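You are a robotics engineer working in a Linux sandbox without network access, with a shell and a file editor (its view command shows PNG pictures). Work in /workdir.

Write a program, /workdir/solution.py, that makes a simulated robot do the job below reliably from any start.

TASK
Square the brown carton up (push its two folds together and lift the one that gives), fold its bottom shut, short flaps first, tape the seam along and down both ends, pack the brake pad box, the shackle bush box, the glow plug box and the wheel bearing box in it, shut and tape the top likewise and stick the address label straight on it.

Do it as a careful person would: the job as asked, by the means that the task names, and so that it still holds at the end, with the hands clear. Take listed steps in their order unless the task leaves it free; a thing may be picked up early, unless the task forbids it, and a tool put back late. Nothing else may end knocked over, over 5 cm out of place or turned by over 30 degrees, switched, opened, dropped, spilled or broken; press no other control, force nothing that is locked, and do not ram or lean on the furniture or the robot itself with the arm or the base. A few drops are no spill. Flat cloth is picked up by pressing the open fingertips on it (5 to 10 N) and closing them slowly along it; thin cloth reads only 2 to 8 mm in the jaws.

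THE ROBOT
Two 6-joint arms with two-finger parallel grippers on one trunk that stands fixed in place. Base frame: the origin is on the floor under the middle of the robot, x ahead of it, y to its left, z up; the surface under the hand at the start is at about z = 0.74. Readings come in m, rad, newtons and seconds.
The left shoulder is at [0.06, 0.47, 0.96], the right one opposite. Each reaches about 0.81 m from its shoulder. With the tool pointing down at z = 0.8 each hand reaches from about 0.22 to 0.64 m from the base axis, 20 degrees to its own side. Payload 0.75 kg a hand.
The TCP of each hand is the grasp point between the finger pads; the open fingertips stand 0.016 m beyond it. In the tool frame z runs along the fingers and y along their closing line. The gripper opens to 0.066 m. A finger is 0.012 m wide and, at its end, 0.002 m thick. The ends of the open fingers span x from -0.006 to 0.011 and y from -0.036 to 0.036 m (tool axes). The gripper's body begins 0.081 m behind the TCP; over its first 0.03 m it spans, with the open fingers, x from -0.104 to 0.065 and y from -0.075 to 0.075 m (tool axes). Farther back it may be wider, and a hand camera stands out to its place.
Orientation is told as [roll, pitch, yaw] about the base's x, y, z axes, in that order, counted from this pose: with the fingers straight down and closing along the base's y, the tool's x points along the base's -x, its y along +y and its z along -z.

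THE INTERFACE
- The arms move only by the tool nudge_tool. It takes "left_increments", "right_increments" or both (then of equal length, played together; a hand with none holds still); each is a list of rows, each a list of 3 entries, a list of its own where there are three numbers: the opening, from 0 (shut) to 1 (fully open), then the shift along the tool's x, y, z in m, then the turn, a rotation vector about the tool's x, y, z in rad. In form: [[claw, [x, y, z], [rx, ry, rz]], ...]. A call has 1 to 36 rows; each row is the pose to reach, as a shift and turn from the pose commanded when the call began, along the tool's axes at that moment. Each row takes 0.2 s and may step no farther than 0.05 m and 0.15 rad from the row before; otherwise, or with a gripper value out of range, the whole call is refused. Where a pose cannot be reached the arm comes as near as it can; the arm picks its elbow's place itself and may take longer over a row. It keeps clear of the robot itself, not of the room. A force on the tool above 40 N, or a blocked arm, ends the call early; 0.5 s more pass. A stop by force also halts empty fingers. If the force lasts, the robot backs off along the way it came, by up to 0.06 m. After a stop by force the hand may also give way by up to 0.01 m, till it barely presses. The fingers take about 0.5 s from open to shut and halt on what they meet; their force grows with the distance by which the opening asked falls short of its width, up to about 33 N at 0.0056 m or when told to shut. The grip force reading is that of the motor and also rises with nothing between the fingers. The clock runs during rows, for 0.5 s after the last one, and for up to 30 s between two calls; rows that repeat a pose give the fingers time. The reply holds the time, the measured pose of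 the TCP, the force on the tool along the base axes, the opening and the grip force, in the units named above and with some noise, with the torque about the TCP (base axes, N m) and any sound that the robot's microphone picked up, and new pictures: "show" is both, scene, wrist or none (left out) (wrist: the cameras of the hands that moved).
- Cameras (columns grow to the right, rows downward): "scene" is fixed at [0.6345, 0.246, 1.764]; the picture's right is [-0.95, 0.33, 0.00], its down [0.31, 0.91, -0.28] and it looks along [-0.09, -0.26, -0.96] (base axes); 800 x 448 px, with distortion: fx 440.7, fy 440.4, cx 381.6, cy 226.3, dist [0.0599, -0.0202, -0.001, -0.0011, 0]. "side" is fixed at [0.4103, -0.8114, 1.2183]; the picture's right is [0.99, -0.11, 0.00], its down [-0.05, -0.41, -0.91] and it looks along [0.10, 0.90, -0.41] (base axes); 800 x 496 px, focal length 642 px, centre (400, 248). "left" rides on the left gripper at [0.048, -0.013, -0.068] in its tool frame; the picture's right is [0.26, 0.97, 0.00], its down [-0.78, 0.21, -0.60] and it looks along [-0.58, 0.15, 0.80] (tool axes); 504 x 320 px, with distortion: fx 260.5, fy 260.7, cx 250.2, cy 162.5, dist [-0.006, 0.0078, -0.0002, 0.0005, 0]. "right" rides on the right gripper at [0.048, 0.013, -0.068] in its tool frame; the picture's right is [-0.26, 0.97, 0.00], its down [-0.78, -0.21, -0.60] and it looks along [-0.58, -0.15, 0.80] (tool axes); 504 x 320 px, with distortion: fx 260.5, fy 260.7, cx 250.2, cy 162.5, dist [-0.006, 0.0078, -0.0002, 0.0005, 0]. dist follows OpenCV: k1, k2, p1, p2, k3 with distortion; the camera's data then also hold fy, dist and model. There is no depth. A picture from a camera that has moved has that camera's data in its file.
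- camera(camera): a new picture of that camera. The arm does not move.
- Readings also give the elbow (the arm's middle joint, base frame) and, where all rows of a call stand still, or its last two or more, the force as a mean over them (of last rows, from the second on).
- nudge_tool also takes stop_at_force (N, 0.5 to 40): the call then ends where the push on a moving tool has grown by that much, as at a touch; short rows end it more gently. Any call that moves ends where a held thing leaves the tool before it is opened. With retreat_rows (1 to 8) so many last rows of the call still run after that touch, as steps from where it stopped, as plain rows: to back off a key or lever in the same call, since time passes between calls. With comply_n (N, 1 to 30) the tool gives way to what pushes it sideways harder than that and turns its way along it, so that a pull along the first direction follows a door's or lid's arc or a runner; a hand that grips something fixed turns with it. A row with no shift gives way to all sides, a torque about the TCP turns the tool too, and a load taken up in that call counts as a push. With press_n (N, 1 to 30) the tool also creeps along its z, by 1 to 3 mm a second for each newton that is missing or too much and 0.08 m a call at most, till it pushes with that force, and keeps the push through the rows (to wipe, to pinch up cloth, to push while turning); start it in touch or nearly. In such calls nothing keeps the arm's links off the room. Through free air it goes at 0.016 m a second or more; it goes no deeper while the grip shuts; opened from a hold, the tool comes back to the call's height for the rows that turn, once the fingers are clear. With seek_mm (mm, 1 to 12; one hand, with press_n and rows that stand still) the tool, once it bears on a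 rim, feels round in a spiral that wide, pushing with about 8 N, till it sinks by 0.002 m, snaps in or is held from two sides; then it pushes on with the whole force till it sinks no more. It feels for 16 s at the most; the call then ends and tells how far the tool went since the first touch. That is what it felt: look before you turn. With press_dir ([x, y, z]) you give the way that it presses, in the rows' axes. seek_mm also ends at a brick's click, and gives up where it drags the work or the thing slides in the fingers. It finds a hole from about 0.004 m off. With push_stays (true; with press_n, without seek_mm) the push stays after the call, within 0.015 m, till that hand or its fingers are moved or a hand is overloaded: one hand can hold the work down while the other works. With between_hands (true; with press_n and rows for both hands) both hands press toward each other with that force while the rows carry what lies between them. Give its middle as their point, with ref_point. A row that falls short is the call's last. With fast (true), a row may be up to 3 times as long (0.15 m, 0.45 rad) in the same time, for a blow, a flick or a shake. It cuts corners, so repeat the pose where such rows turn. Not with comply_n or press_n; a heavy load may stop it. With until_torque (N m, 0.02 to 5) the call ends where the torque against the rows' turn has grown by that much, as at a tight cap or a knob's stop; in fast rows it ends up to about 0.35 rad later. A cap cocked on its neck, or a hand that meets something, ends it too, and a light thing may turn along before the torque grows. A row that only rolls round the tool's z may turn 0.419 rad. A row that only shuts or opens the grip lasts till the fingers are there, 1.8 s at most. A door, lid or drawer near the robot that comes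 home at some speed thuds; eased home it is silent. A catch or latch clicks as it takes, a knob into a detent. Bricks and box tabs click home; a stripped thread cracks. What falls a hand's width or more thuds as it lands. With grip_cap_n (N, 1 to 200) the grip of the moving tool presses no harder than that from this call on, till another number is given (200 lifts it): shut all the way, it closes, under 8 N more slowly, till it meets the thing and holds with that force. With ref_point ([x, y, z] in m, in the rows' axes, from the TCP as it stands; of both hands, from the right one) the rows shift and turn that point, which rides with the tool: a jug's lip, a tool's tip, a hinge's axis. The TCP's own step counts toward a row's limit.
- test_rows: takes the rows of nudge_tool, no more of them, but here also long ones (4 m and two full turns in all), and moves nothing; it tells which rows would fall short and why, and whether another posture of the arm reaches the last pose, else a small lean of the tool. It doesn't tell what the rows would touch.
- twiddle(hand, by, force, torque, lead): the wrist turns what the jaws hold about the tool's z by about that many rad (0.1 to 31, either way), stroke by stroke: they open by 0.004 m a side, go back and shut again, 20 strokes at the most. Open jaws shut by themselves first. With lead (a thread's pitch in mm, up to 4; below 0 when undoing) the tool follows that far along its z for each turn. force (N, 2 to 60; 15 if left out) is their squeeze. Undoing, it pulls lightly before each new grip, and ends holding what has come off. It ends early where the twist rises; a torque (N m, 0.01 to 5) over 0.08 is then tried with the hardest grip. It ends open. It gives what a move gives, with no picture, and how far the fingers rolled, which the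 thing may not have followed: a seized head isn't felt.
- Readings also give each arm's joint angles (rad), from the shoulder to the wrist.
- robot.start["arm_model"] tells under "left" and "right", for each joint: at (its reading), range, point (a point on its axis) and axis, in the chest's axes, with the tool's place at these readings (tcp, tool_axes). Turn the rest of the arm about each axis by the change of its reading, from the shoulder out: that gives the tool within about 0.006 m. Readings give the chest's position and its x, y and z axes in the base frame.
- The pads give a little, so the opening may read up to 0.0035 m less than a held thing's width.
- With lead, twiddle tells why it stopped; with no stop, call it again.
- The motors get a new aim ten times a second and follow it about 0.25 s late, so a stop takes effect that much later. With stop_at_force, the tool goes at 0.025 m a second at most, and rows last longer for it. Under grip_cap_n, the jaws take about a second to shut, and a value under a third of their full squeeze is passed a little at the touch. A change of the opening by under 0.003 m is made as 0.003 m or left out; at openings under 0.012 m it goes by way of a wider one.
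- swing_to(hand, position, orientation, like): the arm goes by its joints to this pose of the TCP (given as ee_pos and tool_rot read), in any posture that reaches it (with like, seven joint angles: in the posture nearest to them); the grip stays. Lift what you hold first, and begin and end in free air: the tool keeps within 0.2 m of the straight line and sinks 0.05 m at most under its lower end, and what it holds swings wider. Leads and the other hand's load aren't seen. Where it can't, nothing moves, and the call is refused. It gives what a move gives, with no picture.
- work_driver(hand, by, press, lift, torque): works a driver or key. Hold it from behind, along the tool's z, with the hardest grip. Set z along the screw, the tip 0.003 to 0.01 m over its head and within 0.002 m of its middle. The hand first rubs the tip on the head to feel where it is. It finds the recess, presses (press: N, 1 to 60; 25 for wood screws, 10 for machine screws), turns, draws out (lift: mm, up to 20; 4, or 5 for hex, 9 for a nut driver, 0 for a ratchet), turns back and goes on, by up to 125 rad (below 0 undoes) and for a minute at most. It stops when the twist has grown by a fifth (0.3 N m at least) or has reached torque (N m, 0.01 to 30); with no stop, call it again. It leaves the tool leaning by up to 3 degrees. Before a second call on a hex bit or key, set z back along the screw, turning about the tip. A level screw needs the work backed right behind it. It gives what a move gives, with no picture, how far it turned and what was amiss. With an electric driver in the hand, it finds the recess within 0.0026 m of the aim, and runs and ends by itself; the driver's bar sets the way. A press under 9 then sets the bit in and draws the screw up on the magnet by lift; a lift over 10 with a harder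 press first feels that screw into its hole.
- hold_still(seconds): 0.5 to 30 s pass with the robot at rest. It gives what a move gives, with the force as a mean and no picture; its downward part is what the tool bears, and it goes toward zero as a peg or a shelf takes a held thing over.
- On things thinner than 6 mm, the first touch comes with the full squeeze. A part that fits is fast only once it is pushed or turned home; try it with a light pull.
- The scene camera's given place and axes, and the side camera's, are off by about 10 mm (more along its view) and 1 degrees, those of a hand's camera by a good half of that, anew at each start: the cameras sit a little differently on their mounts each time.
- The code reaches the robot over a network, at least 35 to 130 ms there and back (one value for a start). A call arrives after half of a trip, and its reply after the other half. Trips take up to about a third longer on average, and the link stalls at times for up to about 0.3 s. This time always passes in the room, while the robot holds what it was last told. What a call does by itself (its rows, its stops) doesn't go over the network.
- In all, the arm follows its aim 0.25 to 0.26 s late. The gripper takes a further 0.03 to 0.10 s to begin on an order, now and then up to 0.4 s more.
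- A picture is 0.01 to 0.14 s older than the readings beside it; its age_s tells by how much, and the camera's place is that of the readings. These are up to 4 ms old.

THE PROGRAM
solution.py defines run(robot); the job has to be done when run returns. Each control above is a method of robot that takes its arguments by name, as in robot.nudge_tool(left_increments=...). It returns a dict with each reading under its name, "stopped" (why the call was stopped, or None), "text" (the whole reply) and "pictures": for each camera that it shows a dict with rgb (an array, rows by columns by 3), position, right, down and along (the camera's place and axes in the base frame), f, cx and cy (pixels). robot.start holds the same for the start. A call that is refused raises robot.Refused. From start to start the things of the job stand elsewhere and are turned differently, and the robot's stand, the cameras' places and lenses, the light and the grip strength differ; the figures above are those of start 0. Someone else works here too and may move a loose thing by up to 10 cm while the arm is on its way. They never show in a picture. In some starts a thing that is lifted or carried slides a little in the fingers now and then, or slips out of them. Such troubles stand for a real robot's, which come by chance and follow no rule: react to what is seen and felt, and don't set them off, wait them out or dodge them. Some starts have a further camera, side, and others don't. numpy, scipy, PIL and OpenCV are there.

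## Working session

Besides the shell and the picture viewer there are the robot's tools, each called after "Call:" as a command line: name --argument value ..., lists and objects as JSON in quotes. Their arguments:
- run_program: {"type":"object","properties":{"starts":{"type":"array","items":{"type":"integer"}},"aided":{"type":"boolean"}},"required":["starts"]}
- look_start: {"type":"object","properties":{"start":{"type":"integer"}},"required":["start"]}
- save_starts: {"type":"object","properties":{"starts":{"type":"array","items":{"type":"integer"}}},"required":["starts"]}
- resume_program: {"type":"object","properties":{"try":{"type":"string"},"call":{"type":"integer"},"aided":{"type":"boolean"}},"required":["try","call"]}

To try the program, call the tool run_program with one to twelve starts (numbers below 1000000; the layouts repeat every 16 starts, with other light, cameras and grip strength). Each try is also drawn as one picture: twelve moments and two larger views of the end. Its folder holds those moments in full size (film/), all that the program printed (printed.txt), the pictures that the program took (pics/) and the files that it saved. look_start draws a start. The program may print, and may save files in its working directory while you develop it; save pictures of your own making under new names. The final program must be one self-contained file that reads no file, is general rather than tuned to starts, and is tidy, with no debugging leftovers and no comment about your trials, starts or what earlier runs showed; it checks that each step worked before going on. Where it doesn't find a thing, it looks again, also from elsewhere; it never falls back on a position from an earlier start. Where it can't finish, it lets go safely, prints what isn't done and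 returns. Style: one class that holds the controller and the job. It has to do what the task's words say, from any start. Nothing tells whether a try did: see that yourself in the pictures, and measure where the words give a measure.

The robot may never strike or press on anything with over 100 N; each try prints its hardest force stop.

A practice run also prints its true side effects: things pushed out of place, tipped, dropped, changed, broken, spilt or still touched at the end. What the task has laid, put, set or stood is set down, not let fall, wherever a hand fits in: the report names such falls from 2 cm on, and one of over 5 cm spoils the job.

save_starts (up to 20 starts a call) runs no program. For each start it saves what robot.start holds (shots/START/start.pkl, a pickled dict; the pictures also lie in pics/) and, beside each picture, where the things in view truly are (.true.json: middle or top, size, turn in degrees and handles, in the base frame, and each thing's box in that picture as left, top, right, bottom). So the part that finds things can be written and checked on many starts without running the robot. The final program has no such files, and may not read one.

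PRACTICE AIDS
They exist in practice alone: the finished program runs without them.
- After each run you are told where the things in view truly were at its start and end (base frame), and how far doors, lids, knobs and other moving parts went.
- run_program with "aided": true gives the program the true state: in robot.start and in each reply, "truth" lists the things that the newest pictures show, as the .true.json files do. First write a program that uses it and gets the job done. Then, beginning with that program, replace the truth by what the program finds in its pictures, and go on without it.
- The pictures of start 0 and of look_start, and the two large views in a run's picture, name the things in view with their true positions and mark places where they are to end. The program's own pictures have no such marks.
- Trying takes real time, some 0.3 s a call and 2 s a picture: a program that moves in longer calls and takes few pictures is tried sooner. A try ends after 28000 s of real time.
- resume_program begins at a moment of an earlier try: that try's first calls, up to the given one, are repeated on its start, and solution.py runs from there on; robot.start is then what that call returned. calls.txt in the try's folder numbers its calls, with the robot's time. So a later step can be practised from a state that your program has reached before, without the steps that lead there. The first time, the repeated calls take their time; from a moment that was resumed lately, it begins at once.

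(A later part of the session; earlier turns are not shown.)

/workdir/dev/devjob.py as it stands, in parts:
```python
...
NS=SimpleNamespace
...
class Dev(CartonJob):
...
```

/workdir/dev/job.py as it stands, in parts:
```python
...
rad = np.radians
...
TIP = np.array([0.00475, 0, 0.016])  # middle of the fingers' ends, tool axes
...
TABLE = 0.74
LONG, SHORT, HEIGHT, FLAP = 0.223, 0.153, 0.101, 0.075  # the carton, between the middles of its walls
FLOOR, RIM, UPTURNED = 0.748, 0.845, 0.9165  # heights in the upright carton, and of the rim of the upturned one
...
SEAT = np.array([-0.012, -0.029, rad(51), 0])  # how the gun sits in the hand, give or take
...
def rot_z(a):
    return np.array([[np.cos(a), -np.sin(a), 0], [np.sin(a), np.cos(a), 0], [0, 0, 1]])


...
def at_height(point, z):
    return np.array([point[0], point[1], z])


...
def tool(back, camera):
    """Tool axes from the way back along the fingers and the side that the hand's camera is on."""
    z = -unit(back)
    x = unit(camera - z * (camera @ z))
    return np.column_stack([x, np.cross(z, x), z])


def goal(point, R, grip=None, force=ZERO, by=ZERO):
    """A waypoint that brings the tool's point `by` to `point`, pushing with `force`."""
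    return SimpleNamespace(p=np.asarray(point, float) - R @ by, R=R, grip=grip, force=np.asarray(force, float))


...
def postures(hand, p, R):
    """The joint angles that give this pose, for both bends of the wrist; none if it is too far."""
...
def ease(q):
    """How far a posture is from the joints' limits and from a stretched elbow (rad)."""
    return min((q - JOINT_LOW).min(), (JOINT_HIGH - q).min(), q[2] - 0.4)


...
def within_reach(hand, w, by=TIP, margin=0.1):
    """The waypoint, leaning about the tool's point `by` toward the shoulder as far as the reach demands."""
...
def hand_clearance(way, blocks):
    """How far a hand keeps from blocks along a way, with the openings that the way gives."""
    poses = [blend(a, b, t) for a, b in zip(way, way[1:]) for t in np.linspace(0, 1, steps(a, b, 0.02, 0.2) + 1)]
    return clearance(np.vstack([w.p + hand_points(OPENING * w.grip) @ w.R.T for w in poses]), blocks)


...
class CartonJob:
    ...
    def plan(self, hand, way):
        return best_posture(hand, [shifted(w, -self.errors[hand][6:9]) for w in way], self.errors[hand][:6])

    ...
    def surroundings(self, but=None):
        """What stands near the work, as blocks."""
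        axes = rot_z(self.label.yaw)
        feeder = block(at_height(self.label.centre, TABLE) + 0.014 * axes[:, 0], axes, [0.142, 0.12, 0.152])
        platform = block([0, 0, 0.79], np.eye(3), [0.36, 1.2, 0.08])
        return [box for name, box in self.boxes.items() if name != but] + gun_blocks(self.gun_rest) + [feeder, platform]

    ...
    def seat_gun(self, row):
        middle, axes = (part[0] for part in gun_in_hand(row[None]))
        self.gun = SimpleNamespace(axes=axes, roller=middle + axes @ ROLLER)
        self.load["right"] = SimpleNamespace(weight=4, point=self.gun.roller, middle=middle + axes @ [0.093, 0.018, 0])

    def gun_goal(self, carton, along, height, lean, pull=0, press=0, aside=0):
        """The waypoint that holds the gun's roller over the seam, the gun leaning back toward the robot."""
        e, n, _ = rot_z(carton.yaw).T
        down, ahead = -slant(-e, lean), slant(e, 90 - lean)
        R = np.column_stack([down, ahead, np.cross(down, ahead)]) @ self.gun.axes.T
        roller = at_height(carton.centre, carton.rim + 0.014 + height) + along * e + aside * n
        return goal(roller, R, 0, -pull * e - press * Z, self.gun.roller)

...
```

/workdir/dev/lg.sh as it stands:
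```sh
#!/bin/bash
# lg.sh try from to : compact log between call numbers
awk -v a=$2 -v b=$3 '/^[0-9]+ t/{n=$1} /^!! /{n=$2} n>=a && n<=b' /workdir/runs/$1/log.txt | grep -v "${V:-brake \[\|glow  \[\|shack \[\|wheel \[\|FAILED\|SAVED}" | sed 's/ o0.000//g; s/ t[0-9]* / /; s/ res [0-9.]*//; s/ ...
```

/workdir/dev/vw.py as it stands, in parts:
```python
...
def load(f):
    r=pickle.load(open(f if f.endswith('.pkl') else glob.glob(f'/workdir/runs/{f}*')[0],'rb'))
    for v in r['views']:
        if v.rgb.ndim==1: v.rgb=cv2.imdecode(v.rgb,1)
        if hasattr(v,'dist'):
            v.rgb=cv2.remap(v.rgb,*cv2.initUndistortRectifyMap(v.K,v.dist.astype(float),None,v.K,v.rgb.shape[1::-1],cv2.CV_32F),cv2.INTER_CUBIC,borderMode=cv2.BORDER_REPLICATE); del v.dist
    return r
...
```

```bash
cd /workdir; V="zzz" bash dev/lg.sh 130_start95 377 390 | grep -v "park\|withdraw" | cut -c1-150 | head -12;  V="zzz" bash dev/lg.sh 130_start103 328 385 | cut -c1-150 | head -70; cat src/10_math.py | sed -n 50,160p; cat src/66_flip.py | sed -n 40,80p
```

```text
377 drag r:[.39,-.113,.964] e[-1,1,0] F[-1,-1,-3] o.064
 ~ find_carton standing_carton 3 [ .394 -.141] -15 q.85 err 2 -3 1.1 shear 89/89 flaps -54/-52 -0/-0 1/-0 4/-0
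SAVED 382
== 15 fold the top's short flaps
 ~ find_carton standing_carton 3 [ .395 -.141] -16 q.84 err 3 -3 .6 shear 90/89 flaps -55/-52 1/-0 3/-0 1/-0
PRINT fold the top's short flaps: the right hand cannot go the way from [ .56 -.18 .97]
WITHDRAW 382
 carton [ .392 -.138 .792] long [-.96 .28 -. ] up [-. -. 1.] shear 89.3 bt=-0 ft=-52 lt=-0 rt=-0
 ~ find_carton standing_carton 3 [ .394 -.141] -14 q.84 err 1 -3 1.7 shear 88/89 flaps -54/-52 0/-0 5/-0 3/-0
 ~ find_carton standing_carton 3 [ .396 -.141] -17 q.85 err 4 -3 -.5 shear 91/89 flaps -55/-52 1/-0 2/-0 0/-0
PRINT fold the top's short flaps: the right hand cannot go the way from [ .56 -.18 .97]
WITHDRAW 390
332 pick l:[.328,.278,.899] e[-2,1,-1] F[2,-1,-1] o.050
333 pick l:[.329,.276,.866] e[-1,0,1] F[0,-1,3] o.050
 ~ pick glow 1 [.357 .323] 81 q.88 err -2 3 -.2 z.752 c.61
335 pick l:[.349,.313,.769] e[1,-1,0] F[-3,1,3] o.050
336 pick l:[.35,.313,.77] e[1,-1,1] F[-5,2,5] o.039
337 pick l:[.334,.31,.9] e[0,-1,0] F[0,0,-4] o.036
!! 338 refused swing_to it found no way there; nothing moved
PRINT pack the glow plug box: it found no way there; nothing moved
WITHDRAW 338
 carton [ .391 -.202 .793] long [-1. -.01 -. ] up [-. -. 1.] shear 89.2 bt=-54 ft=-54 lt=-1 rt=-0
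340 set_down l:[.358,.311,.958] e[3,-2,-2] F[4,-3,-1] o.036
!! 341 set_down stopped in row 9 (left hand): the force on the tool passed its limit at 58 N (the readings are from after the stop)
342 withdraw l:[.35,.313,.815] e[-5,1,0] F[-9,2,1] o.047
343 withdraw l:[.354,.307,1.024] e[0,-1,4] F[0,1,-3] o.048
344 withdraw r:[.376,-.409,1.129] e[0,0,0] F[0,1,-3] o.066
345 withdraw r:[.374,-.416,1.158] e[-2,0,5] F[-6,-1,-5] o.066
349 park l:[.375,.144,1.127] e[-1,-1,-1] F[-5,3,-3] o.066 r:[.377,-.409,1.129] e[0,-1,0] F[6,-1,3] o.066
 ~ find_carton standing_carton 3 [ .388 -.199] 0 q.87 err -4 3 -.3 shear 91/89 flaps -54/-54 0/-1 -52/-54 -0/-0
 ~ is_packed glow 3 [ .395 -.203] -2 q.44 err 44 -525 -83.6 z.752 c.03
 ~ find_box glow 3 [.346 .324] -95 q.58 err -5 2 3.0 z.752 c.26
 ~ find_box glow 3 [.339 .324] -93 q.45 err -12 2 5.4 z.752 c.36
 ~ find_box glow 3 [.334 .296] -88 q.41 err -17 -26 9.7 z.752 c.41
 ~ find_box glow 3 [.344 .324] -95 q.58 err -7 2 3.0 z.752 c.28
 ~ find_box glow 3 [.341 .324] -94 q.45 err -10 2 3.9 z.752 c.37
 ~ find_box glow 3 [.334 .296] -88 q.42 err -17 -26 9.7 z.752 c.41
353 look_round l:[.234,.498,1.071] e[0,1,-2] F[3,0,3] o.066
356 park l:[.374,.146,1.126] e[-2,0,-1] F[-6,5,-5] o.066
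 ~ find_box glow 5 [.348 .324] 83 q.84 err -3 2 .6 z.752 c.57
358 pick l:[.324,.289,.898] e[-2,1,-2] F[2,-3,-2] o.061
359 pick l:[.325,.289,.868] e[-1,0,0] F[0,-1,3] o.061
 ~ pick glow 1 [.349 .325] 82 q.85 err -2 3 .5 z.752 c.61
361 pick l:[.343,.327,.77] e[1,-1,-1] F[-3,1,3] o.061
362 pick l:[.345,.326,.771] e[2,-1,0] F[-2,1,5] o.038
363 pick l:[.329,.324,.897] e[0,0,-3] F[0,0,-4] o.037
!! 364 refused swing_to it found no way there; nothing moved
PRINT pack the glow plug box: it found no way there; nothing moved
WITHDRAW 364
 carton [ .391 -.202 .793] long [-1. -.01 -. ] up [-. -. 1.] shear 89.2 bt=-54 ft=-54 lt=-1 rt=-0
366 set_down l:[.353,.324,.958] e[4,-3,-2] F[4,-4,-1] o.037
367 set_down l:[.349,.328,.78] e[0,1,-1] F[0,-2,0] o.037
368 set_down l:[.35,.328,.769] e[1,1,9] F[-11,3,34] o.035
369 set_down l:[.349,.328,.758] e[0,1,-1] F[-2,1,4] o.044
370 set_down l:[.351,.327,.96] e[2,0,0] F[0,0,-4] o.044
371 withdraw l:[.351,.326,.961] e[2,-1,1] F[0,0,-3] o.056
372 withdraw l:[.35,.321,1.019] e[1,-2,-1] F[1,0,-3] o.056
373 withdraw r:[.374,-.408,1.128] e[-2,0,0] F[1,-1,0] o.066
374 withdraw r:[.377,-.415,1.152] e[0,0,0] F[-6,0,-4] o.066
!! 375 park None left hand out of reach, approached as far as the arm can: row 14 (row 14: joint 4 at its end (1 is at the shoulder); short by .007 m 
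 ~ find_carton standing_carton 3 [ .388 -.199] 1 q.87 err -4 3 .3 shear 90/89 flaps -54/-54 0/-1 -54/-54 -0/-0
 ~ is_packed glow 3 [ .382 -.187] 90 q.63 err 31 -511 7.2 z.752 c.00
 ~ find_box glow 3 [.348 .328] -96 q.91 err -3 4 1.5 z.752 c.52
382 pick l:[.33,.362,.898] e[-2,2,-2] F[1,-2,-2] o.050
383 pick l:[.332,.36,.87] e[0,0,-1] F[-1,-1,3] o.050
 ~ pick glow 1 [.35 .327] -98 q.67 err -1 3 -.7 z.752 c.62
385 pick l:[.343,.323,.766] e[0,0,-1] F[-6,3,5] o.050
    return SimpleNamespace(p=np.asarray(point, float) - R @ by, R=R, grip=grip, force=np.asarray(force, float))


def watching(point, out, lean, distance):
    """A waypoint from which a hand's camera, standing off toward `out`, looks at a point."""
    return goal(point, tool(slant(out, lean), out), 1.0, by=EYE + distance * GAZE)


def shifted(w, shift, grip=None, force=ZERO):
    return goal(w.p + shift, w.R, w.grip if grip is None else grip, force)


def blend(a, b, t):
    return goal(a.p + (b.p - a.p) * t, spin(rotvec(b.R @ a.R.T) * t) @ a.R, b.grip, a.force + (b.force - a.force) * t)


def steps(a, b, step, turn):
    """How many rows it takes from waypoint a to waypoint b."""
    spans = (np.linalg.norm(b.p - a.p) / step, np.linalg.norm(rotvec(b.R @ a.R.T)) / turn,
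             np.linalg.norm(b.force - a.force) / 4)
    return max(1, int(np.ceil(max(spans) - 1e-6)))


# ---- The arms' kinematics

def chain(hand, q):
    """Elbow, wrist, TCP and tool axes at these joint angles."""
    a = q * JOINT_SIGN[hand]
    R = rot_z(a[0]) @ rot_y(a[1])
    elbow = SHOULDER[hand] + R @ UPPER_ARM
    R = R @ rot_y(a[2] - np.pi / 2)
    wrist = elbow + FOREARM * R[:, 0]
    R = R @ rot_x(a[3]) @ rot_y(a[4]) @ rot_x(a[5]) @ LINK_TO_TOOL
    return elbow, wrist, wrist + HAND_LENGTH * R[:, 2], R


def forward(hand, q):
    return chain(hand, q)[2:]


def postures(hand, p, R):
    """The joint angles that give this pose, for both bends of the wrist; none if it is too far."""
    w = p - HAND_LENGTH * R[:, 2] - SHOULDER[hand]
    reach, upper, crank = np.linalg.norm(w), np.linalg.norm(UPPER_ARM), np.arctan2(UPPER_ARM[0], UPPER_ARM[2])
    if not 0.05 < reach < upper + FOREARM - 1e-4:
        return []
    a0 = np.arctan2(w[1], w[0])
    a1 = np.arccos(w[2] / reach) - np.arccos((upper ** 2 + reach ** 2 - FOREARM ** 2) / (2 * upper * reach)) - crank
    a2 = np.pi - np.arccos((upper ** 2 + FOREARM ** 2 - reach ** 2) / (2 * upper * FOREARM)) + crank
    M = (rot_z(a0) @ rot_y(a1 + a2 - np.pi / 2)).T @ R @ LINK_TO_TOOL.T
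    return [JOINT_SIGN[hand] * [a0, a1, a2, np.arctan2(s * M[1, 0], -s * M[2, 0]),
                                s * np.arccos(np.clip(M[0, 0], -1, 1)), np.arctan2(s * M[0, 1], s * M[0, 2])]
            for s in (1, -1)]


def nearest_posture(hand, p, R, near):
    return min(postures(hand, p, R), key=lambda q: np.abs(q - near).sum(), default=None)


def ease(q):
    """How far a posture is from the joints' limits and from a stretched elbow (rad)."""
    return min((q - JOINT_LOW).min(), (JOINT_HIGH - q).min(), q[2] - 0.4)


def best_posture(hand, way, offsets):
    """The posture to begin a way in, and the least ease that it leaves along the way."""
    dense = [blend(a, b, t) for a, b in zip(way, way[1:]) for t in np.linspace(0, 1, steps(a, b, 0.03, 0.12) + 1)[1:]]
    best = None, -9
    for first in postures(hand, way[0].p, way[0].R):
        q, least = first, min(ease(first - offsets), 0.3 + 0.01 * np.sign(first[4]))
        for w in dense:
            last, q = q, nearest_posture(hand, w.p, w.R, q)
            if q is None:
                return None, -9
            least = min(least, ease(q - offsets), 0.9 - np.abs(q - last).max())
        if least > best[1]:
            best = first, least
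    return best


def within_reach(hand, w, by=TIP, margin=0.1):
    """The waypoint, leaning about the tool's point `by` toward the shoulder as far as the reach demands."""
    point = w.p + w.R @ by
    axis = unit(np.cross(-w.R[:, 2], SHOULDER[hand] - point))
    for angle in rad(np.arange(0, 46, 2)):
        leaning = goal(point, spin(angle * axis) @ w.R, w.grip, w.force, by)
        if max(map(ease, postures(hand, leaning.p, leaning.R)), default=0) > margin:
            return leaning
    return w


def yielding(hand, q, direction, force, moment):
    """How far the command has to lead the joints for them to stand at q, having come from `direction`."""
    def state(angles):
        elbow, wrist, p, R = chain(hand, angles)
        return LINK_WEIGHT @ [elbow[2], wrist[2], wrist[2] + 0.07 * R[2, 2]], p, R

    energy, p, R = state(q)
    weight, load = np.zeros(6), np.zeros(6)
    for j in range(6):
        e, pj, Rj = state(q + 1e-5 * np.eye(6)[j])
        D = Rj @ R.T
        weight[j] = (e - energy) / 1e-5
        load[j] = (force @ (pj - p) + moment @ [D[2, 1], D[0, 2], D[1, 0]]) / 1e-5
    return SAG * weight + direction * (FRICTION + LOAD_FRICTION * np.abs(weight)) + load / STIFFNESS

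        do([both(place, height, 0, -180, -12, 0.004, 0), both(place, height + 0.01, 0, -180, -25, 0.02, 0),
            both(place, 0.95, 0, -180, -30, 0.05, 0)])

    def spread(self, carton):
        """Bends the long top flaps out, so that they stay out of the way."""
        def both(angle, push=0, radius=0.057):
            poses = []
            for h in HANDS:
                out = SIDE[h] * rot_z(carton.yaw) @ Y
                normal = slant(out, 90 - angle)
                point = at_height(carton.centre, 0.845) + SHORT / 2 * out + radius * slant(-out, angle) - 0.004 * normal
                poses.append(within_reach(h, goal(point, tool(slant(out, 25), -out), 0, push * normal, TIP)))
            return poses

        inside = [both(12, 0, 0.11), both(25)]
        bend = [both(0, 2), both(-25, 4), both(-50, 5), both(-75, 5), both(-90, 5), both(-105, 5)]
        leave = [both(-80), both(-55), both(-35), both(-25, 0, 0.12)]
        self.begin(dict(zip(HANDS, zip(*inside, *bend, *leave))), carton)
        self.move(dict(zip(HANDS, zip(*inside))))
        self.move(dict(zip(HANDS, zip(*bend))), step=0.012, hold=3)
        self.peek()
        self.move(dict(zip(HANDS, zip(*leave))), step=0.02)

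    def drag(self, carton, place, yaw):
        """Slides the open carton sideways, with the open right hand against the inside of a long wall."""
        side = np.sign(place[1] - carton.centre[1])

        def inside(centre, yaw, height, gap=0.0):
            wall = side * rot_z(yaw) @ Y
            return goal(at_height(centre, height) + (0.074 - gap) * wall, tool(slant(-wall, 8), wall), 1, by=NAIL)

        down = [inside(carton.centre, carton.yaw, 0.95, 0.04), inside(carton.centre, carton.yaw, 0.81, 0.015)]
        slide = [inside(carton.centre, carton.yaw, 0.81), inside(place, yaw, 0.81)]
        up = [inside(place, yaw, 0.81, 0.02), inside(place, yaw, 0.95, 0.04)]
        self.begin({"right": down + slide + up}, carton)
        self.go("right", *down)
        self.go("right", *slide, step=0.012, hold=1)
        self.go("right", *up)
```

```bash
cd /workdir; ls runs/130_start94/film runs/130_start94/*.jpg runs/130_start94/rec5*; python3 - <<'E'
import sys; sys.path.insert(0,'dev')
import cv2,glob,numpy as np
out=[]
for t in (94,86,98):
    F=sorted(glob.glob(f'runs/130_start{t}/pics/*_left.*g'))
    print(len(F),F[-3:])
E
```

```text
runs/130_start94/p358_scene.jpg
runs/130_start94/p378_scene.jpg
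runs/130_start94/p548_scene.jpg
runs/130_start94/p548_side.jpg
runs/130_start94/rec512_standing_carton.pkl
runs/130_start94/rec520_standing_carton.pkl
runs/130_start94/rec524_lying_label.pkl
runs/130_start94/rec527_lying_label.pkl
runs/130_start94/rec533_lying_label.pkl
runs/130_start94/rec547_standing_carton.pkl

runs/130_start94/film:
00_0s.png
01_115s.png
02_204s.png
03_384s.png
04_502s.png
05_661s.png
06_781s.png
07_854s.png
08_897s.png
09_1028s.png
10_1037s.png
11_1104s.png
59 ['runs/130_start94/pics/559_left.png', 'runs/130_start94/pics/563_left.png', 'runs/130_start94/pics/582_left.png']
54 ['runs/130_start86/pics/506_left.png', 'runs/130_start86/pics/510_left.png', 'runs/130_start86/pics/529_left.png']
65 ['runs/130_start98/pics/625_left.png', 'runs/130_start98/pics/629_left.png', 'runs/130_start98/pics/648_left.png']
```

View /workdir/runs/130_start94/film.png

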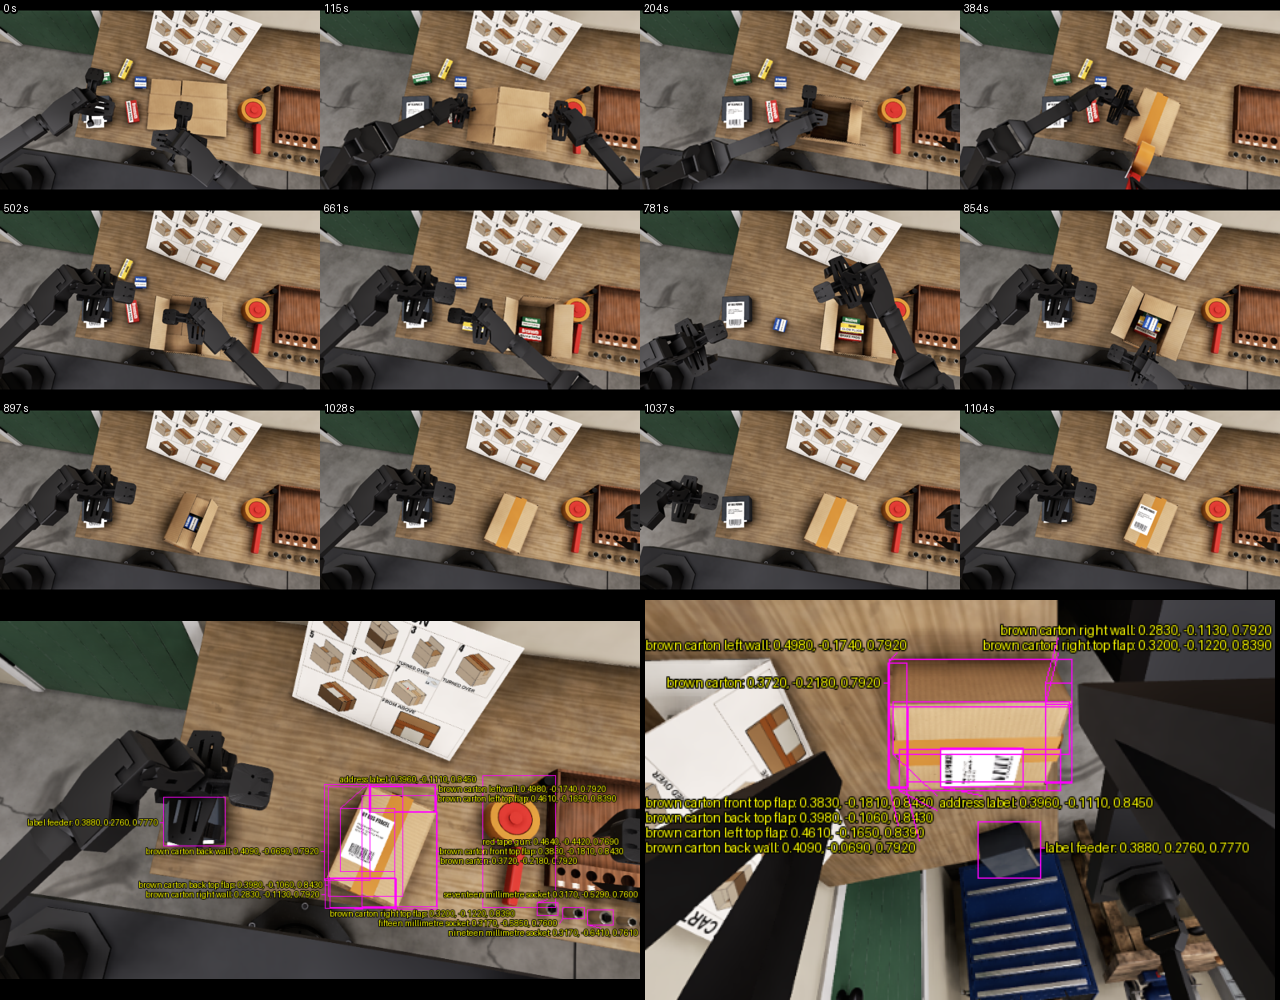

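```bash
cd /workdir; python3 - <<'E'
import cv2,glob,numpy as np
out=[]
for t in (94,86):
    F=sorted(glob.glob(f'runs/130_start{t}/pics/*_left.png'))
    import json
    for f in F[-9:]:
        j=json.load(open(f[:-4]+'.json')); p=j.get('position') or j.get('camera',{}).get('position')
        if p and p[0]<0.3 and p[1]<0.2: print(f,p); out.append(cv2.resize(cv2.imread(f),None,fx=1.5,fy=1.5,interpolation=cv2.INTER_CUBIC))
s=cv2.imread('runs/130_start93/p625_side.jpg')[80:420,510:800]
s=cv2.resize(s,None,fx=2.6,fy=2.6,interpolation=cv2.INTER_CUBIC)
im=np.vstack([out[len(out)//2-1],out[-1]]); s=cv2.copyMakeBorder(s,0,im.shape[0]-s.shape[0],0,0,0)
cv2.imwrite('v/m.png',np.hstack([im,s]))
E
```

```text
runs/130_start94/pics/511_left.png [0.1462, 0.0895, 1.0337]
runs/130_start94/pics/551_left.png [0.2623, 0.0957, 1.1692]
runs/130_start86/pics/458_left.png [0.1458, 0.0892, 1.032]
runs/130_start86/pics/498_left.png [0.2677, 0.0988, 1.1672]
```

View /workdir/v/m.png

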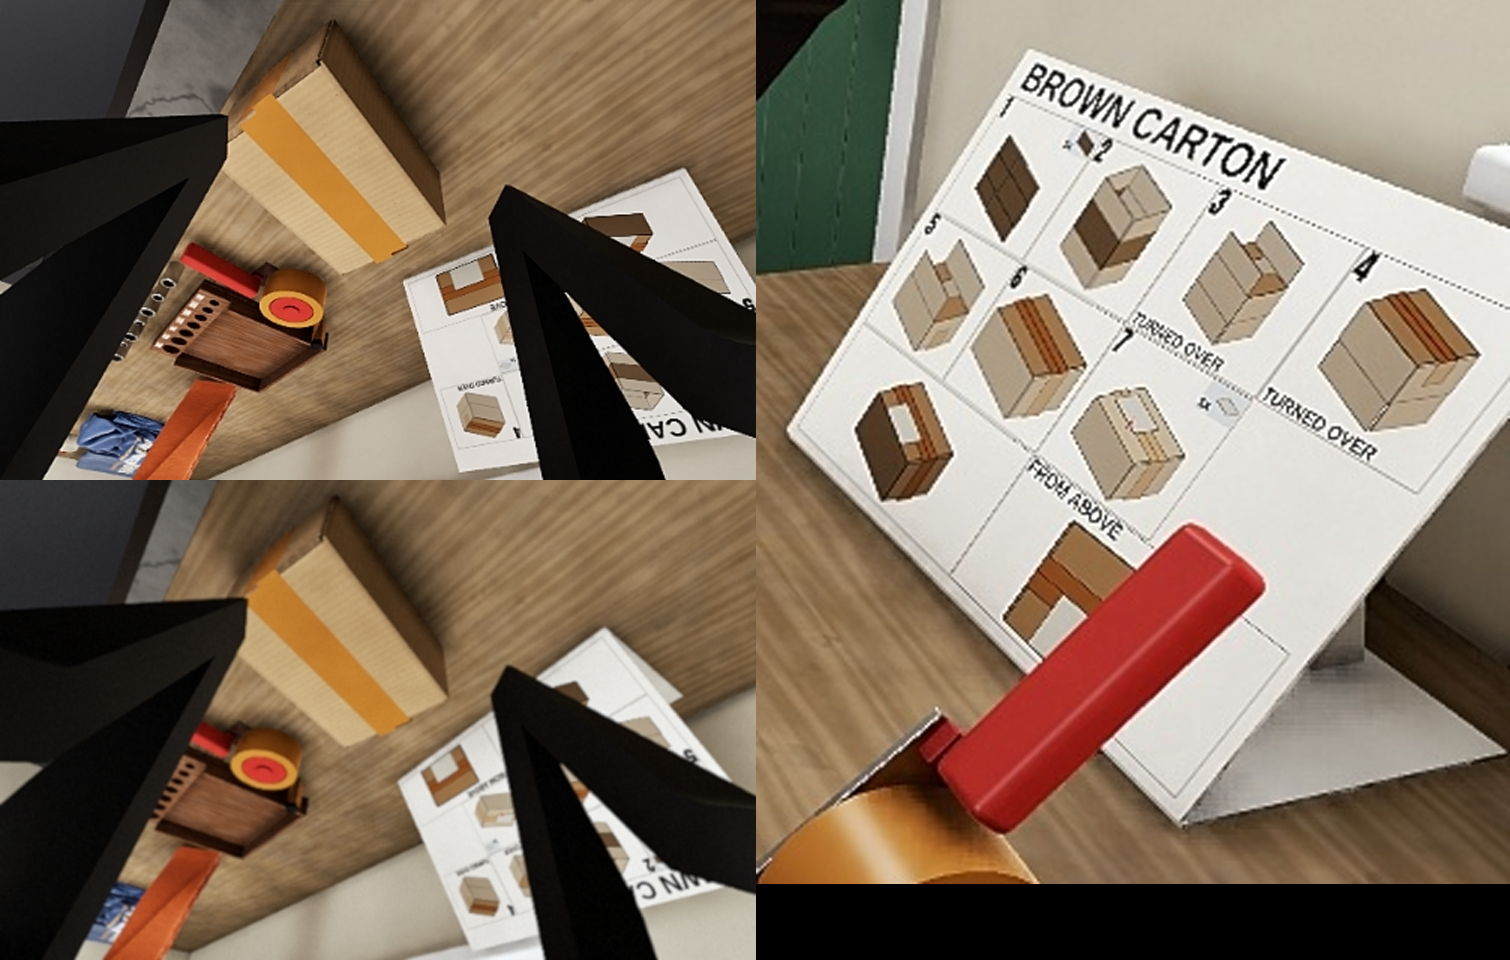

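```bash
cd /workdir; cat dev/dry2.py; cat src/15_shapes.py; sed -n 1,48p src/10_math.py
```

```text
import sys,time; sys.path.insert(0,'/workdir/dev')
import devjob
from devjob import *
from lay import truth,flat
src=open('/workdir/dev/dry.py').read(); exec(src[src.index('class Fake'):src.index('f=Fake()')])
ROLL=[(0.53,-0.385),(0.51,-0.515),(0.48,-0.43),(0.50,-0.375),(0.50,-0.53),(0.495,-0.44),(0.445,-0.44),(0.54,-0.385),(0.51,-0.445),(0.485,-0.49),(0.505,-0.445),(0.445,-0.52),(0.496,-0.377),(0.51,-0.44),(0.515,-0.46),(0.46,-0.48)]
devjob.say=lambda *a:None
class Fk(Fake):
    def put(s,h,p,R,tag):
        q=nearest_posture(h,p,R,s.q[h]); s.p[h]=(p,R); j=s.j
        fn=[f.name for f in traceback.extract_stack() if f.filename.endswith('/job.py') and f.name not in('play','move','go','grip','do','call','swing','<lambda>','<genexpr>')]
        key='.'.join(fn[1:][-2:] if fn[-1] not in('travel','begin') else fn[-3:])+':'+h[0]
        if q is None: s.bad[key+' REACH']=p.round(2); return
        if ease(q)<0.02 or (tag!='swing' and np.abs(q-s.q[h]).max()>0.6): s.bad[key+' LIMIT']=q.round(2)
        s.q[h]=q
        if j.spot is not None:
            P=p+hand_points(0.066*s.g[h])@R.T; B=dict(j.boxes); S=j.surroundings(); B.update(feeder=S[-2],plat=S[-1]); B.pop(j.cur,None)
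            if 'gun' not in key and 'tape' not in key: B.update({f'gun{i}':S[-8+i] for i in range(6)})
            if 'label' in key: B.pop('feeder')
            for n,b in B.items():
                c=clearance(P,[b]); k=key+' '+(n[:3] if n[:3]=='gun' else n[:6])
                if c<0.006: s.bad[k]=min(s.bad.get(k,9),round(c*1000))
def ffit(views,model,start,spread,crowd=0,outline=None): return NS(model=model,row=np.array(start,float),quality=0.7,shares={})
class D(Dev):
    cur=None
    def peek(s):pass
    def pushing_place(s,f):
        t=time.time(); r=super().pushing_place(f); s.log.append(f'[{(r.centre-f.centre)[:2]} yaw {np.degrees(f.yaw):.0f}>{np.degrees(r.yaw):.0f} {r.push:.0f}N]'); return r
    def pose(s,h): return (s.aim[h].p,s.aim[h].R) if hasattr(s,'aim') else super().pose(h)
    def look(s,*a):return []
    def confirm(s,*a):pass
    heard=property(lambda s:"rip",lambda s,v:None)
    def holds(s,*a):return True
    def calibrate(s): s.park(); return []
    def survey(s):
        s.park(); K=s.known; s.gun_rest=s.find_gun(); s.edge=round((s.gun_rest.centre[0]-0.11-0.006)/0.05)*0.05+0.006; s.label=s.find_label()
        s.boxes={n:block(K[n]['centre'],rot_z(rad(K[n]['yaw'])),K[n]['size']) for n in BOXES}; s.choose_spot()
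    def find_label(s): t=s.known['address label']; return NS(centre=np.array(t['centre']),yaw=rad(t['yaw']+90),row=ZERO)
    def find_gun(s):
        s.begin({"right": [watching([0.47,-0.45,0.76], -Y, 0, 0.42)]}); t=s.known['red tape gun']; return NS(centre=np.array(t['handles'][0]),yaw=rad(t['yaw']))
    def find_lying(s):
        if s.i>1: return NS(centre=np.array([0.455,-0.2,TABLE]),yaw=-0.1,shear=rad(90))
        LF,u=flat(s.known); return NS(centre=at_height(LF-0.185*u,TABLE),yaw=np.arctan2(-u[0],u[1]),shear=rad(2))
    def find_carton(s,rim,place,yaw):
        s.carton=NS(centre=place,yaw=yaw,rim=rim,long_flaps=np.array([-50*(rim==RIM)]*2)); return s.carton
    def move_box(s,n):
        s.cur=n; r=super().move_box(n); s.cur=None; return r
    def is_taped(s): s.look_round(at_height(s.spot,s.carton.rim),25)
    def is_upright(s): s.find_carton(RIM,s.spot,0)
    def is_packed(s,n): pass
    def is_labelled(s): pass
for L in map(int,sys.argv[1:] or range(16)):
    f=Fk(); f.bad={}; j=f.j=D(f); job.fit=ffit; j.known=truth(L); j.log=[]; j.quiet=True
    j.known['red tape gun']=dict(handles=[[ROLL[L][0]-0.125,ROLL[L][1]-0.03,0.769]],yaw=2,centre=ZERO,size=ZERO)
    j.attempt=0
    for j.i,(n,act,done) in enumerate(j.steps()):
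        try: act(); j.park()
        except RuntimeError as e: print('  FAIL',n,e,[f.name for f in traceback.extract_tb(e.__traceback__)][1:5]); j.load['right']=None; j.park()
        try: done()
        except AttributeError: pass
    print(L,'spot',j.spot[:2],'t%.0f'%f.t,*j.log,{k:v for k,v in f.bad.items() if not('plat' in k and v>=0)},flush=True)

# ---- Shapes

def block(centre, axes, size):
    return SimpleNamespace(centre=np.asarray(centre, float), axes=axes, size=np.asarray(size, float))


def grid(*spans):
    """Points that fill a box, each span given as (from, to, count)."""
    return np.stack(np.meshgrid(*[np.linspace(*span) for span in spans]), -1).reshape(-1, 3)


def hand_points(width):
    """Points on the fingers and the body of a hand whose jaws stand `width` apart, in tool axes."""
    fingers = [[x, side * y, TIP[2] - depth]
               for side in (1, -1) for depth in (0, 0.007, 0.014, 0.022, 0.03, 0.04, 0.05, 0.065, 0.08)
               for x in (-0.4 * depth, 0, NAIL[0] + 0.12 * depth) for y in (width / 2, width / 2 + 0.002 + 0.42 * depth)]
    return np.vstack([fingers, grid((-0.027, 0.027, 3), (-0.078, 0.078, 9), (-0.102, -0.078, 2)),
                      grid((0.04, 0.066, 2), (-0.022, 0.022, 3), (-0.095, -0.068, 2)),
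                      grid((-0.122, -0.04, 5), (-0.022, 0.022, 3), (-0.14, -0.088, 4)),
                      grid((-0.035, 0.035, 3), (-0.035, 0.035, 3), (-0.23, -0.12, 7))])


def clearance(points, blocks):
    """The least distance of points from blocks; below zero where they are inside."""
    least = 1.0
    for b in blocks:
        out = np.abs((points - b.centre) @ b.axes) - b.size / 2
        least = min(least, (np.linalg.norm(np.maximum(out, 0), axis=1) + np.minimum(out.max(1), 0)).min())
    return least


def hand_clearance(way, blocks):
    """How far a hand keeps from blocks along a way, with the openings that the way gives."""
    poses = [blend(a, b, t) for a, b in zip(way, way[1:]) for t in np.linspace(0, 1, steps(a, b, 0.02, 0.2) + 1)]
    return clearance(np.vstack([w.p + hand_points(OPENING * w.grip) @ w.R.T for w in poses]), blocks)


def footprint(centre, yaw, length, width):
    """Points low over the table that fill an oblong."""
    points = grid((-length / 2, length / 2, 15), (-width / 2, width / 2, 15), (0.01, 0.01, 1))
    return at_height(centre, TABLE) + points @ rot_z(yaw).T


def gun_blocks(gun):
    axes, foot = rot_z(gun.yaw), at_height(gun.centre, TABLE)
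    return [block(foot + axes @ middle, axes @ rot_z(rad(turn)), size) for middle, turn, size in (
        ([0.004, 0, 0], 0, [0.128, 0.024, 0.09]), ([0.16, -0.025, 0], 0, [0.18, 0.045, 0.12]),
        *[([0.126, 0.026, 0], turn, [0.106, 0.044, 0.12]) for turn in (0, 45, 90, 135)])]


def open_carton_blocks(carton):
    """The room that the upright carton takes with its long flaps spread."""
    axes = rot_z(carton.yaw)
    flaps = [block(at_height(carton.centre, RIM) + side * SHORT / 2 * axes[:, 1] + FLAP / 2 * slant(side * axes[:, 1], 60),
                   axes @ rot_x(-side * rad(60)), [LONG, 0.02, FLAP]) for side in (1, -1)]
    return flaps + [block(at_height(carton.centre, TABLE + 0.09), axes, [LONG + 0.006, SHORT + 0.006, 0.18])]

# ---- Geometry

def unit(v):
    return np.asarray(v, float) / np.linalg.norm(v)


def spin(vector):
    return Rotation.from_rotvec(vector).as_matrix()


def rotvec(R):
    return Rotation.from_matrix(R).as_rotvec()


def rot_x(a):
    return np.array([[1, 0, 0], [0, np.cos(a), -np.sin(a)], [0, np.sin(a), np.cos(a)]])


def rot_y(a):
    return np.array([[np.cos(a), 0, np.sin(a)], [0, 1, 0], [-np.sin(a), 0, np.cos(a)]])


def rot_z(a):
    return np.array([[np.cos(a), -np.sin(a), 0], [np.sin(a), np.cos(a), 0], [0, 0, 1]])


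def wrap(angle, period=np.pi):
    return (angle + period / 2) % period - period / 2


def at_height(point, z):
    return np.array([point[0], point[1], z])


def slant(direction, degrees):
    """The upright tipped toward a level direction."""
    return Z * np.cos(rad(degrees)) + np.asarray(direction) * np.sin(rad(degrees))


def tool(back, camera):
    """Tool axes from the way back along the fingers and the side that the hand's camera is on."""
    z = -unit(back)
    x = unit(camera - z * (camera @ z))
    return np.column_stack([x, np.cross(z, x), z])


def goal(point, R, grip=None, force=ZERO, by=ZERO):
```

```bash
cd /workdir; cat > dev/off.py <<'E'
import sys; sys.path.insert(0,'/workdir/dev')
import devjob
from devjob import *
devjob.say=print
def state(run,n):
    j=Dev.__new__(Dev); j.__dict__.update(pickle.load(open(f'/workdir/runs/{run}/state{n}.pkl','rb'))); return j
E
python3 - <<'E'
import sys; sys.path.insert(0,'dev')
from off import *
j=state('130_start95',382); print(j.spot,j.errors['right'][:9])
for c in ([0.395,-0.141,-16],[0.385,-0.135,-15],[0.405,-0.125,-10]):
  carton=NS(centre=np.array([*c[:2],TABLE]),yaw=rad(c[2]),rim=RIM)
  for end in (1,-1):
    out=end*rot_z(carton.yaw)@X
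    hinge, camera = at_height(carton.centre, RIM - 0.0055) + LONG / 2 * out, np.cross(Z, out) * np.sign(-out[0])
    def astride(inward, height, grip): return goal(hinge - inward * out + height * Z, tool(Z, camera), grip, by=TIP)
    reach = [within_reach("right", astride(-0.055, 0.11, 0.5)), within_reach("right", astride(-0.04, 0.05, 0.5))]
    fold = [within_reach("right", astride(-0.02, 0.045, 0.7)), astride(0.005, 0.03, 1), astride(0.012, 0.01, 1), astride(0.012, -0.032, 1)]
    print(c,end,j.plan('right',reach+fold),[np.round([q for q in postures('right',w.p,w.R)][:1],2).tolist() for w in (reach+fold)[::2]])
j=state('130_start93',431); j.seat_gun(SEAT); end=LONG/2+0.0135
for rim in (RIM,UPTURNED):
  for c in ([0.385,-0.135,-15],[0.375,-0.125,-10],[0.385,-0.155,-20]):
    carton=NS(centre=np.array([*c[:2],TABLE]),yaw=rad(c[2]),rim=rim)
    for lean in (56,62,66):
        w=j.gun_goal(carton,-end,-0.06,lean); q=postures('right',w.p,w.R)[0]; print(rim,c,lean,w.p.round(3),q.round(2),'ease %.2f'%ease(q),'hand-plat %.3f'%hand_clearance([w,w],j.surroundings()[-1:]))
E
```

```text
[ 0.385 -0.135  0.74 ] [ 0.006 -0.001 -0.005 -0.011 -0.053  0.017 -0.007 -0.006 -0.002]
[0.395, -0.141, -16] 1 (array([ 0.528,  0.958,  0.33 , -0.001,  1.784, -0.764]), np.float64(-0.06554644782559221)) [[[0.53, 0.83, 0.58, -0.0, 1.66, -0.77]], [[0.57, 0.77, 0.91, 0.0, 1.46, -0.72]], [[0.62, 0.71, 1.14, 0.0, 1.29, -0.67]]]
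[0.395, -0.141, -16] -1 (array([ 1.126,  0.258,  1.539,  0.   ,  1.345, -0.165]), np.float64(0.31)) [[[1.14, 0.23, 1.58, 0.0, 1.33, -0.16]], [[1.05, 0.32, 1.68, 0.0, 1.14, -0.24]], [[0.98, 0.4, 1.68, 0.0, 1.06, -0.31]]]
[0.385, -0.135, -15] 1 (None, -9) [[[0.55, 0.87, 0.5, -0.0, 1.73, -0.76]], [[0.59, 0.75, 0.94, 0.0, 1.45, -0.72]], [[0.64, 0.7, 1.16, 0.0, 1.28, -0.67]]]
[0.385, -0.135, -15] -1 (array([ 1.152,  0.253,  1.547,  0.   ,  1.342, -0.157]), np.float64(0.31)) [[[1.16, 0.23, 1.59, 0.0, 1.32, -0.15]], [[1.08, 0.32, 1.68, 0.0, 1.14, -0.23]], [[1.01, 0.4, 1.69, 0.0, 1.05, -0.3]]]
[0.405, -0.125, -10] 1 (array([ 0.564,  0.919,  0.419, -0.002,  1.594, -0.832]), np.float64(-0.0320382151594078)) [[[0.56, 0.82, 0.62, -0.0, 1.5, -0.83]], [[0.6, 0.94, 0.6, 0.0, 1.61, -0.79]], [[0.64, 0.82, 0.94, 0.0, 1.38, -0.75]]]
[0.405, -0.125, -10] -1 (array([ 1.114,  0.263,  1.531,  0.   ,  1.347, -0.283]), np.float64(0.31)) [[[1.12, 0.24, 1.58, 0.0, 1.33, -0.27]], [[1.04, 0.34, 1.65, 0.0, 1.15, -0.35]], [[0.98, 0.43, 1.64, 0.0, 1.07, -0.42]]]
0.845 [0.385, -0.135, -15] 56 [ 0.12  -0.055  0.941] [ 1.86  0.23  2.12 -1.38  1.11  1.08] ease 0.99 hand-plat 0.071
0.845 [0.385, -0.135, -15] 62 [ 0.107 -0.051  0.924] [ 1.91  0.34  2.09 -1.42  1.2   1.12] ease 0.88 hand-plat 0.046
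0.845 [0.385, -0.135, -15] 66 [ 0.099 -0.049  0.912] [ 1.94  0.41  2.06 -1.44  1.26  1.14] ease 0.81 hand-plat 0.029
0.845 [0.375, -0.125, -10] 56 [ 0.104 -0.068  0.941] [ 1.9   0.17  2.21 -1.42  1.07  1.11] ease 0.90 hand-plat 0.071
0.845 [0.375, -0.125, -10] 62 [ 0.091 -0.066  0.924] [ 1.96  0.28  2.18 -1.46  1.17  1.16] ease 0.93 hand-plat 0.046
0.845 [0.375, -0.125, -10] 66 [ 0.082 -0.064  0.912] [ 2.    0.36  2.16 -1.48  1.24  1.19] ease 0.86 hand-plat 0.029
0.845 [0.385, -0.155, -20] 56 [ 0.128 -0.052  0.941] [ 1.84  0.27  2.05 -1.33  1.16  1.07] ease 0.95 hand-plat 0.071
0.845 [0.385, -0.155, -20] 62 [ 0.115 -0.047  0.924] [ 1.89  0.38  2.02 -1.36  1.25  1.1 ] ease 0.85 hand-plat 0.046
0.845 [0.385, -0.155, -20] 66 [ 0.107 -0.044  0.912] [ 1.92  0.45  1.99 -1.38  1.31  1.11] ease 0.77 hand-plat 0.029
0.9165 [0.385, -0.135, -15] 56 [ 0.12  -0.055  1.012] [ 1.86  0.08  2.03 -1.27  1.16  0.83] ease 1.04 hand-plat 0.142
0.9165 [0.385, -0.135, -15] 62 [ 0.107 -0.051  0.996] [ 1.91  0.17  2.03 -1.34  1.25  0.89] ease 0.95 hand-plat 0.117
0.9165 [0.385, -0.135, -15] 66 [ 0.099 -0.049  0.984] [ 1.94  0.24  2.02 -1.37  1.3   0.92] ease 0.90 hand-plat 0.100
0.9165 [0.375, -0.125, -10] 56 [ 0.104 -0.068  1.012] [ 1.9   0.01  2.12 -1.3   1.12  0.84] ease 0.99 hand-plat 0.142
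0.9165 [0.375, -0.125, -10] 62 [ 0.091 -0.066  0.996] [ 1.96  0.11  2.12 -1.37  1.21  0.91] ease 0.99 hand-plat 0.117
0.9165 [0.375, -0.125, -10] 66 [ 0.082 -0.064  0.984] [ 2.    0.17  2.12 -1.4   1.27  0.95] ease 0.93 hand-plat 0.100
0.9165 [0.385, -0.155, -20] 56 [ 0.128 -0.052  1.012] [ 1.84  0.13  1.97 -1.24  1.23  0.83] ease 0.97 hand-plat 0.142
0.9165 [0.385, -0.155, -20] 62 [ 0.115 -0.047  0.996] [ 1.89  0.22  1.96 -1.3   1.3   0.88] ease 0.90 hand-plat 0.117
0.9165 [0.385, -0.155, -20] 66 [ 0.107 -0.044  0.984] [ 1.92  0.28  1.95 -1.33  1.35  0.9 ] ease 0.85 hand-plat 0.100
```

```bash
cd /workdir; grep -H "^!!.*left the tool" runs/*/log.txt | grep -v "crease\|fold_short" | sed 's/runs.//; s/.log.txt:!!//; s/: the held.*measured one//' | cut -c1-90 | awk '{print $1,$2,$3,$7,$8,$11,$12}' | tail -40; echo; echo takes: $(grep -h "take_gun" runs/1[12]*/log.txt runs/130*/log.txt | grep -c "o0.022") ; grep -c "held_gun" runs/1[0-3]?_*/log.txt | grep -v ":0" | tr '\n' ' ' | sed 's/runs.//g; s/.log.txt//g'
```

```text
084_start12 94 stopped (left hand)  
085_start12 95 stopped (left hand)  
085_start12 96 stopped (left hand)  
085_start12 102 stopped (right hand)  
085_start12 103 stopped (right hand)  
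085_start12 104 stopped (right hand)  
095_start12 311 stopped (right hand)  
096_start12 366 stopped (right hand)  
096_start12 377 stopped (right hand)  
112_start0 97 stopped (left hand)  
112_start0 98 stopped (left hand)  
112_start0 106 stopped (right hand)  
112_start0 107 stopped (right hand)  
118_start9 104 stopped (left hand)  
118_start9 105 stopped (left hand)  
118_start9 114 stopped (right hand)  
118_start9 115 stopped (right hand)  
118_start9 365 stopped (left hand)  
126_start64 404 pick 5 (right  
127_start83 319 set_down 6 (left  
130_start100 317 pick 6 (right  
130_start100 434 measure_gun 18 (right  
130_start93 567 measure_gun 9 (right  
130_start94 377 pick 7 (right  
130_start98 344 pick 5 (left  

takes: 234
126_start64:3 126_start65:3 126_start66:2 127_start83:2 127_start85:2 127_start88:3 127_start89:2 127_start90:5 127_start91:3 129_start90:1 130_start100:1 130_start103:2 130_start86:2 130_start92:8 130_start93:4 130_start94:2 130_start95:1 130_start98:3 131_start93:1 
```

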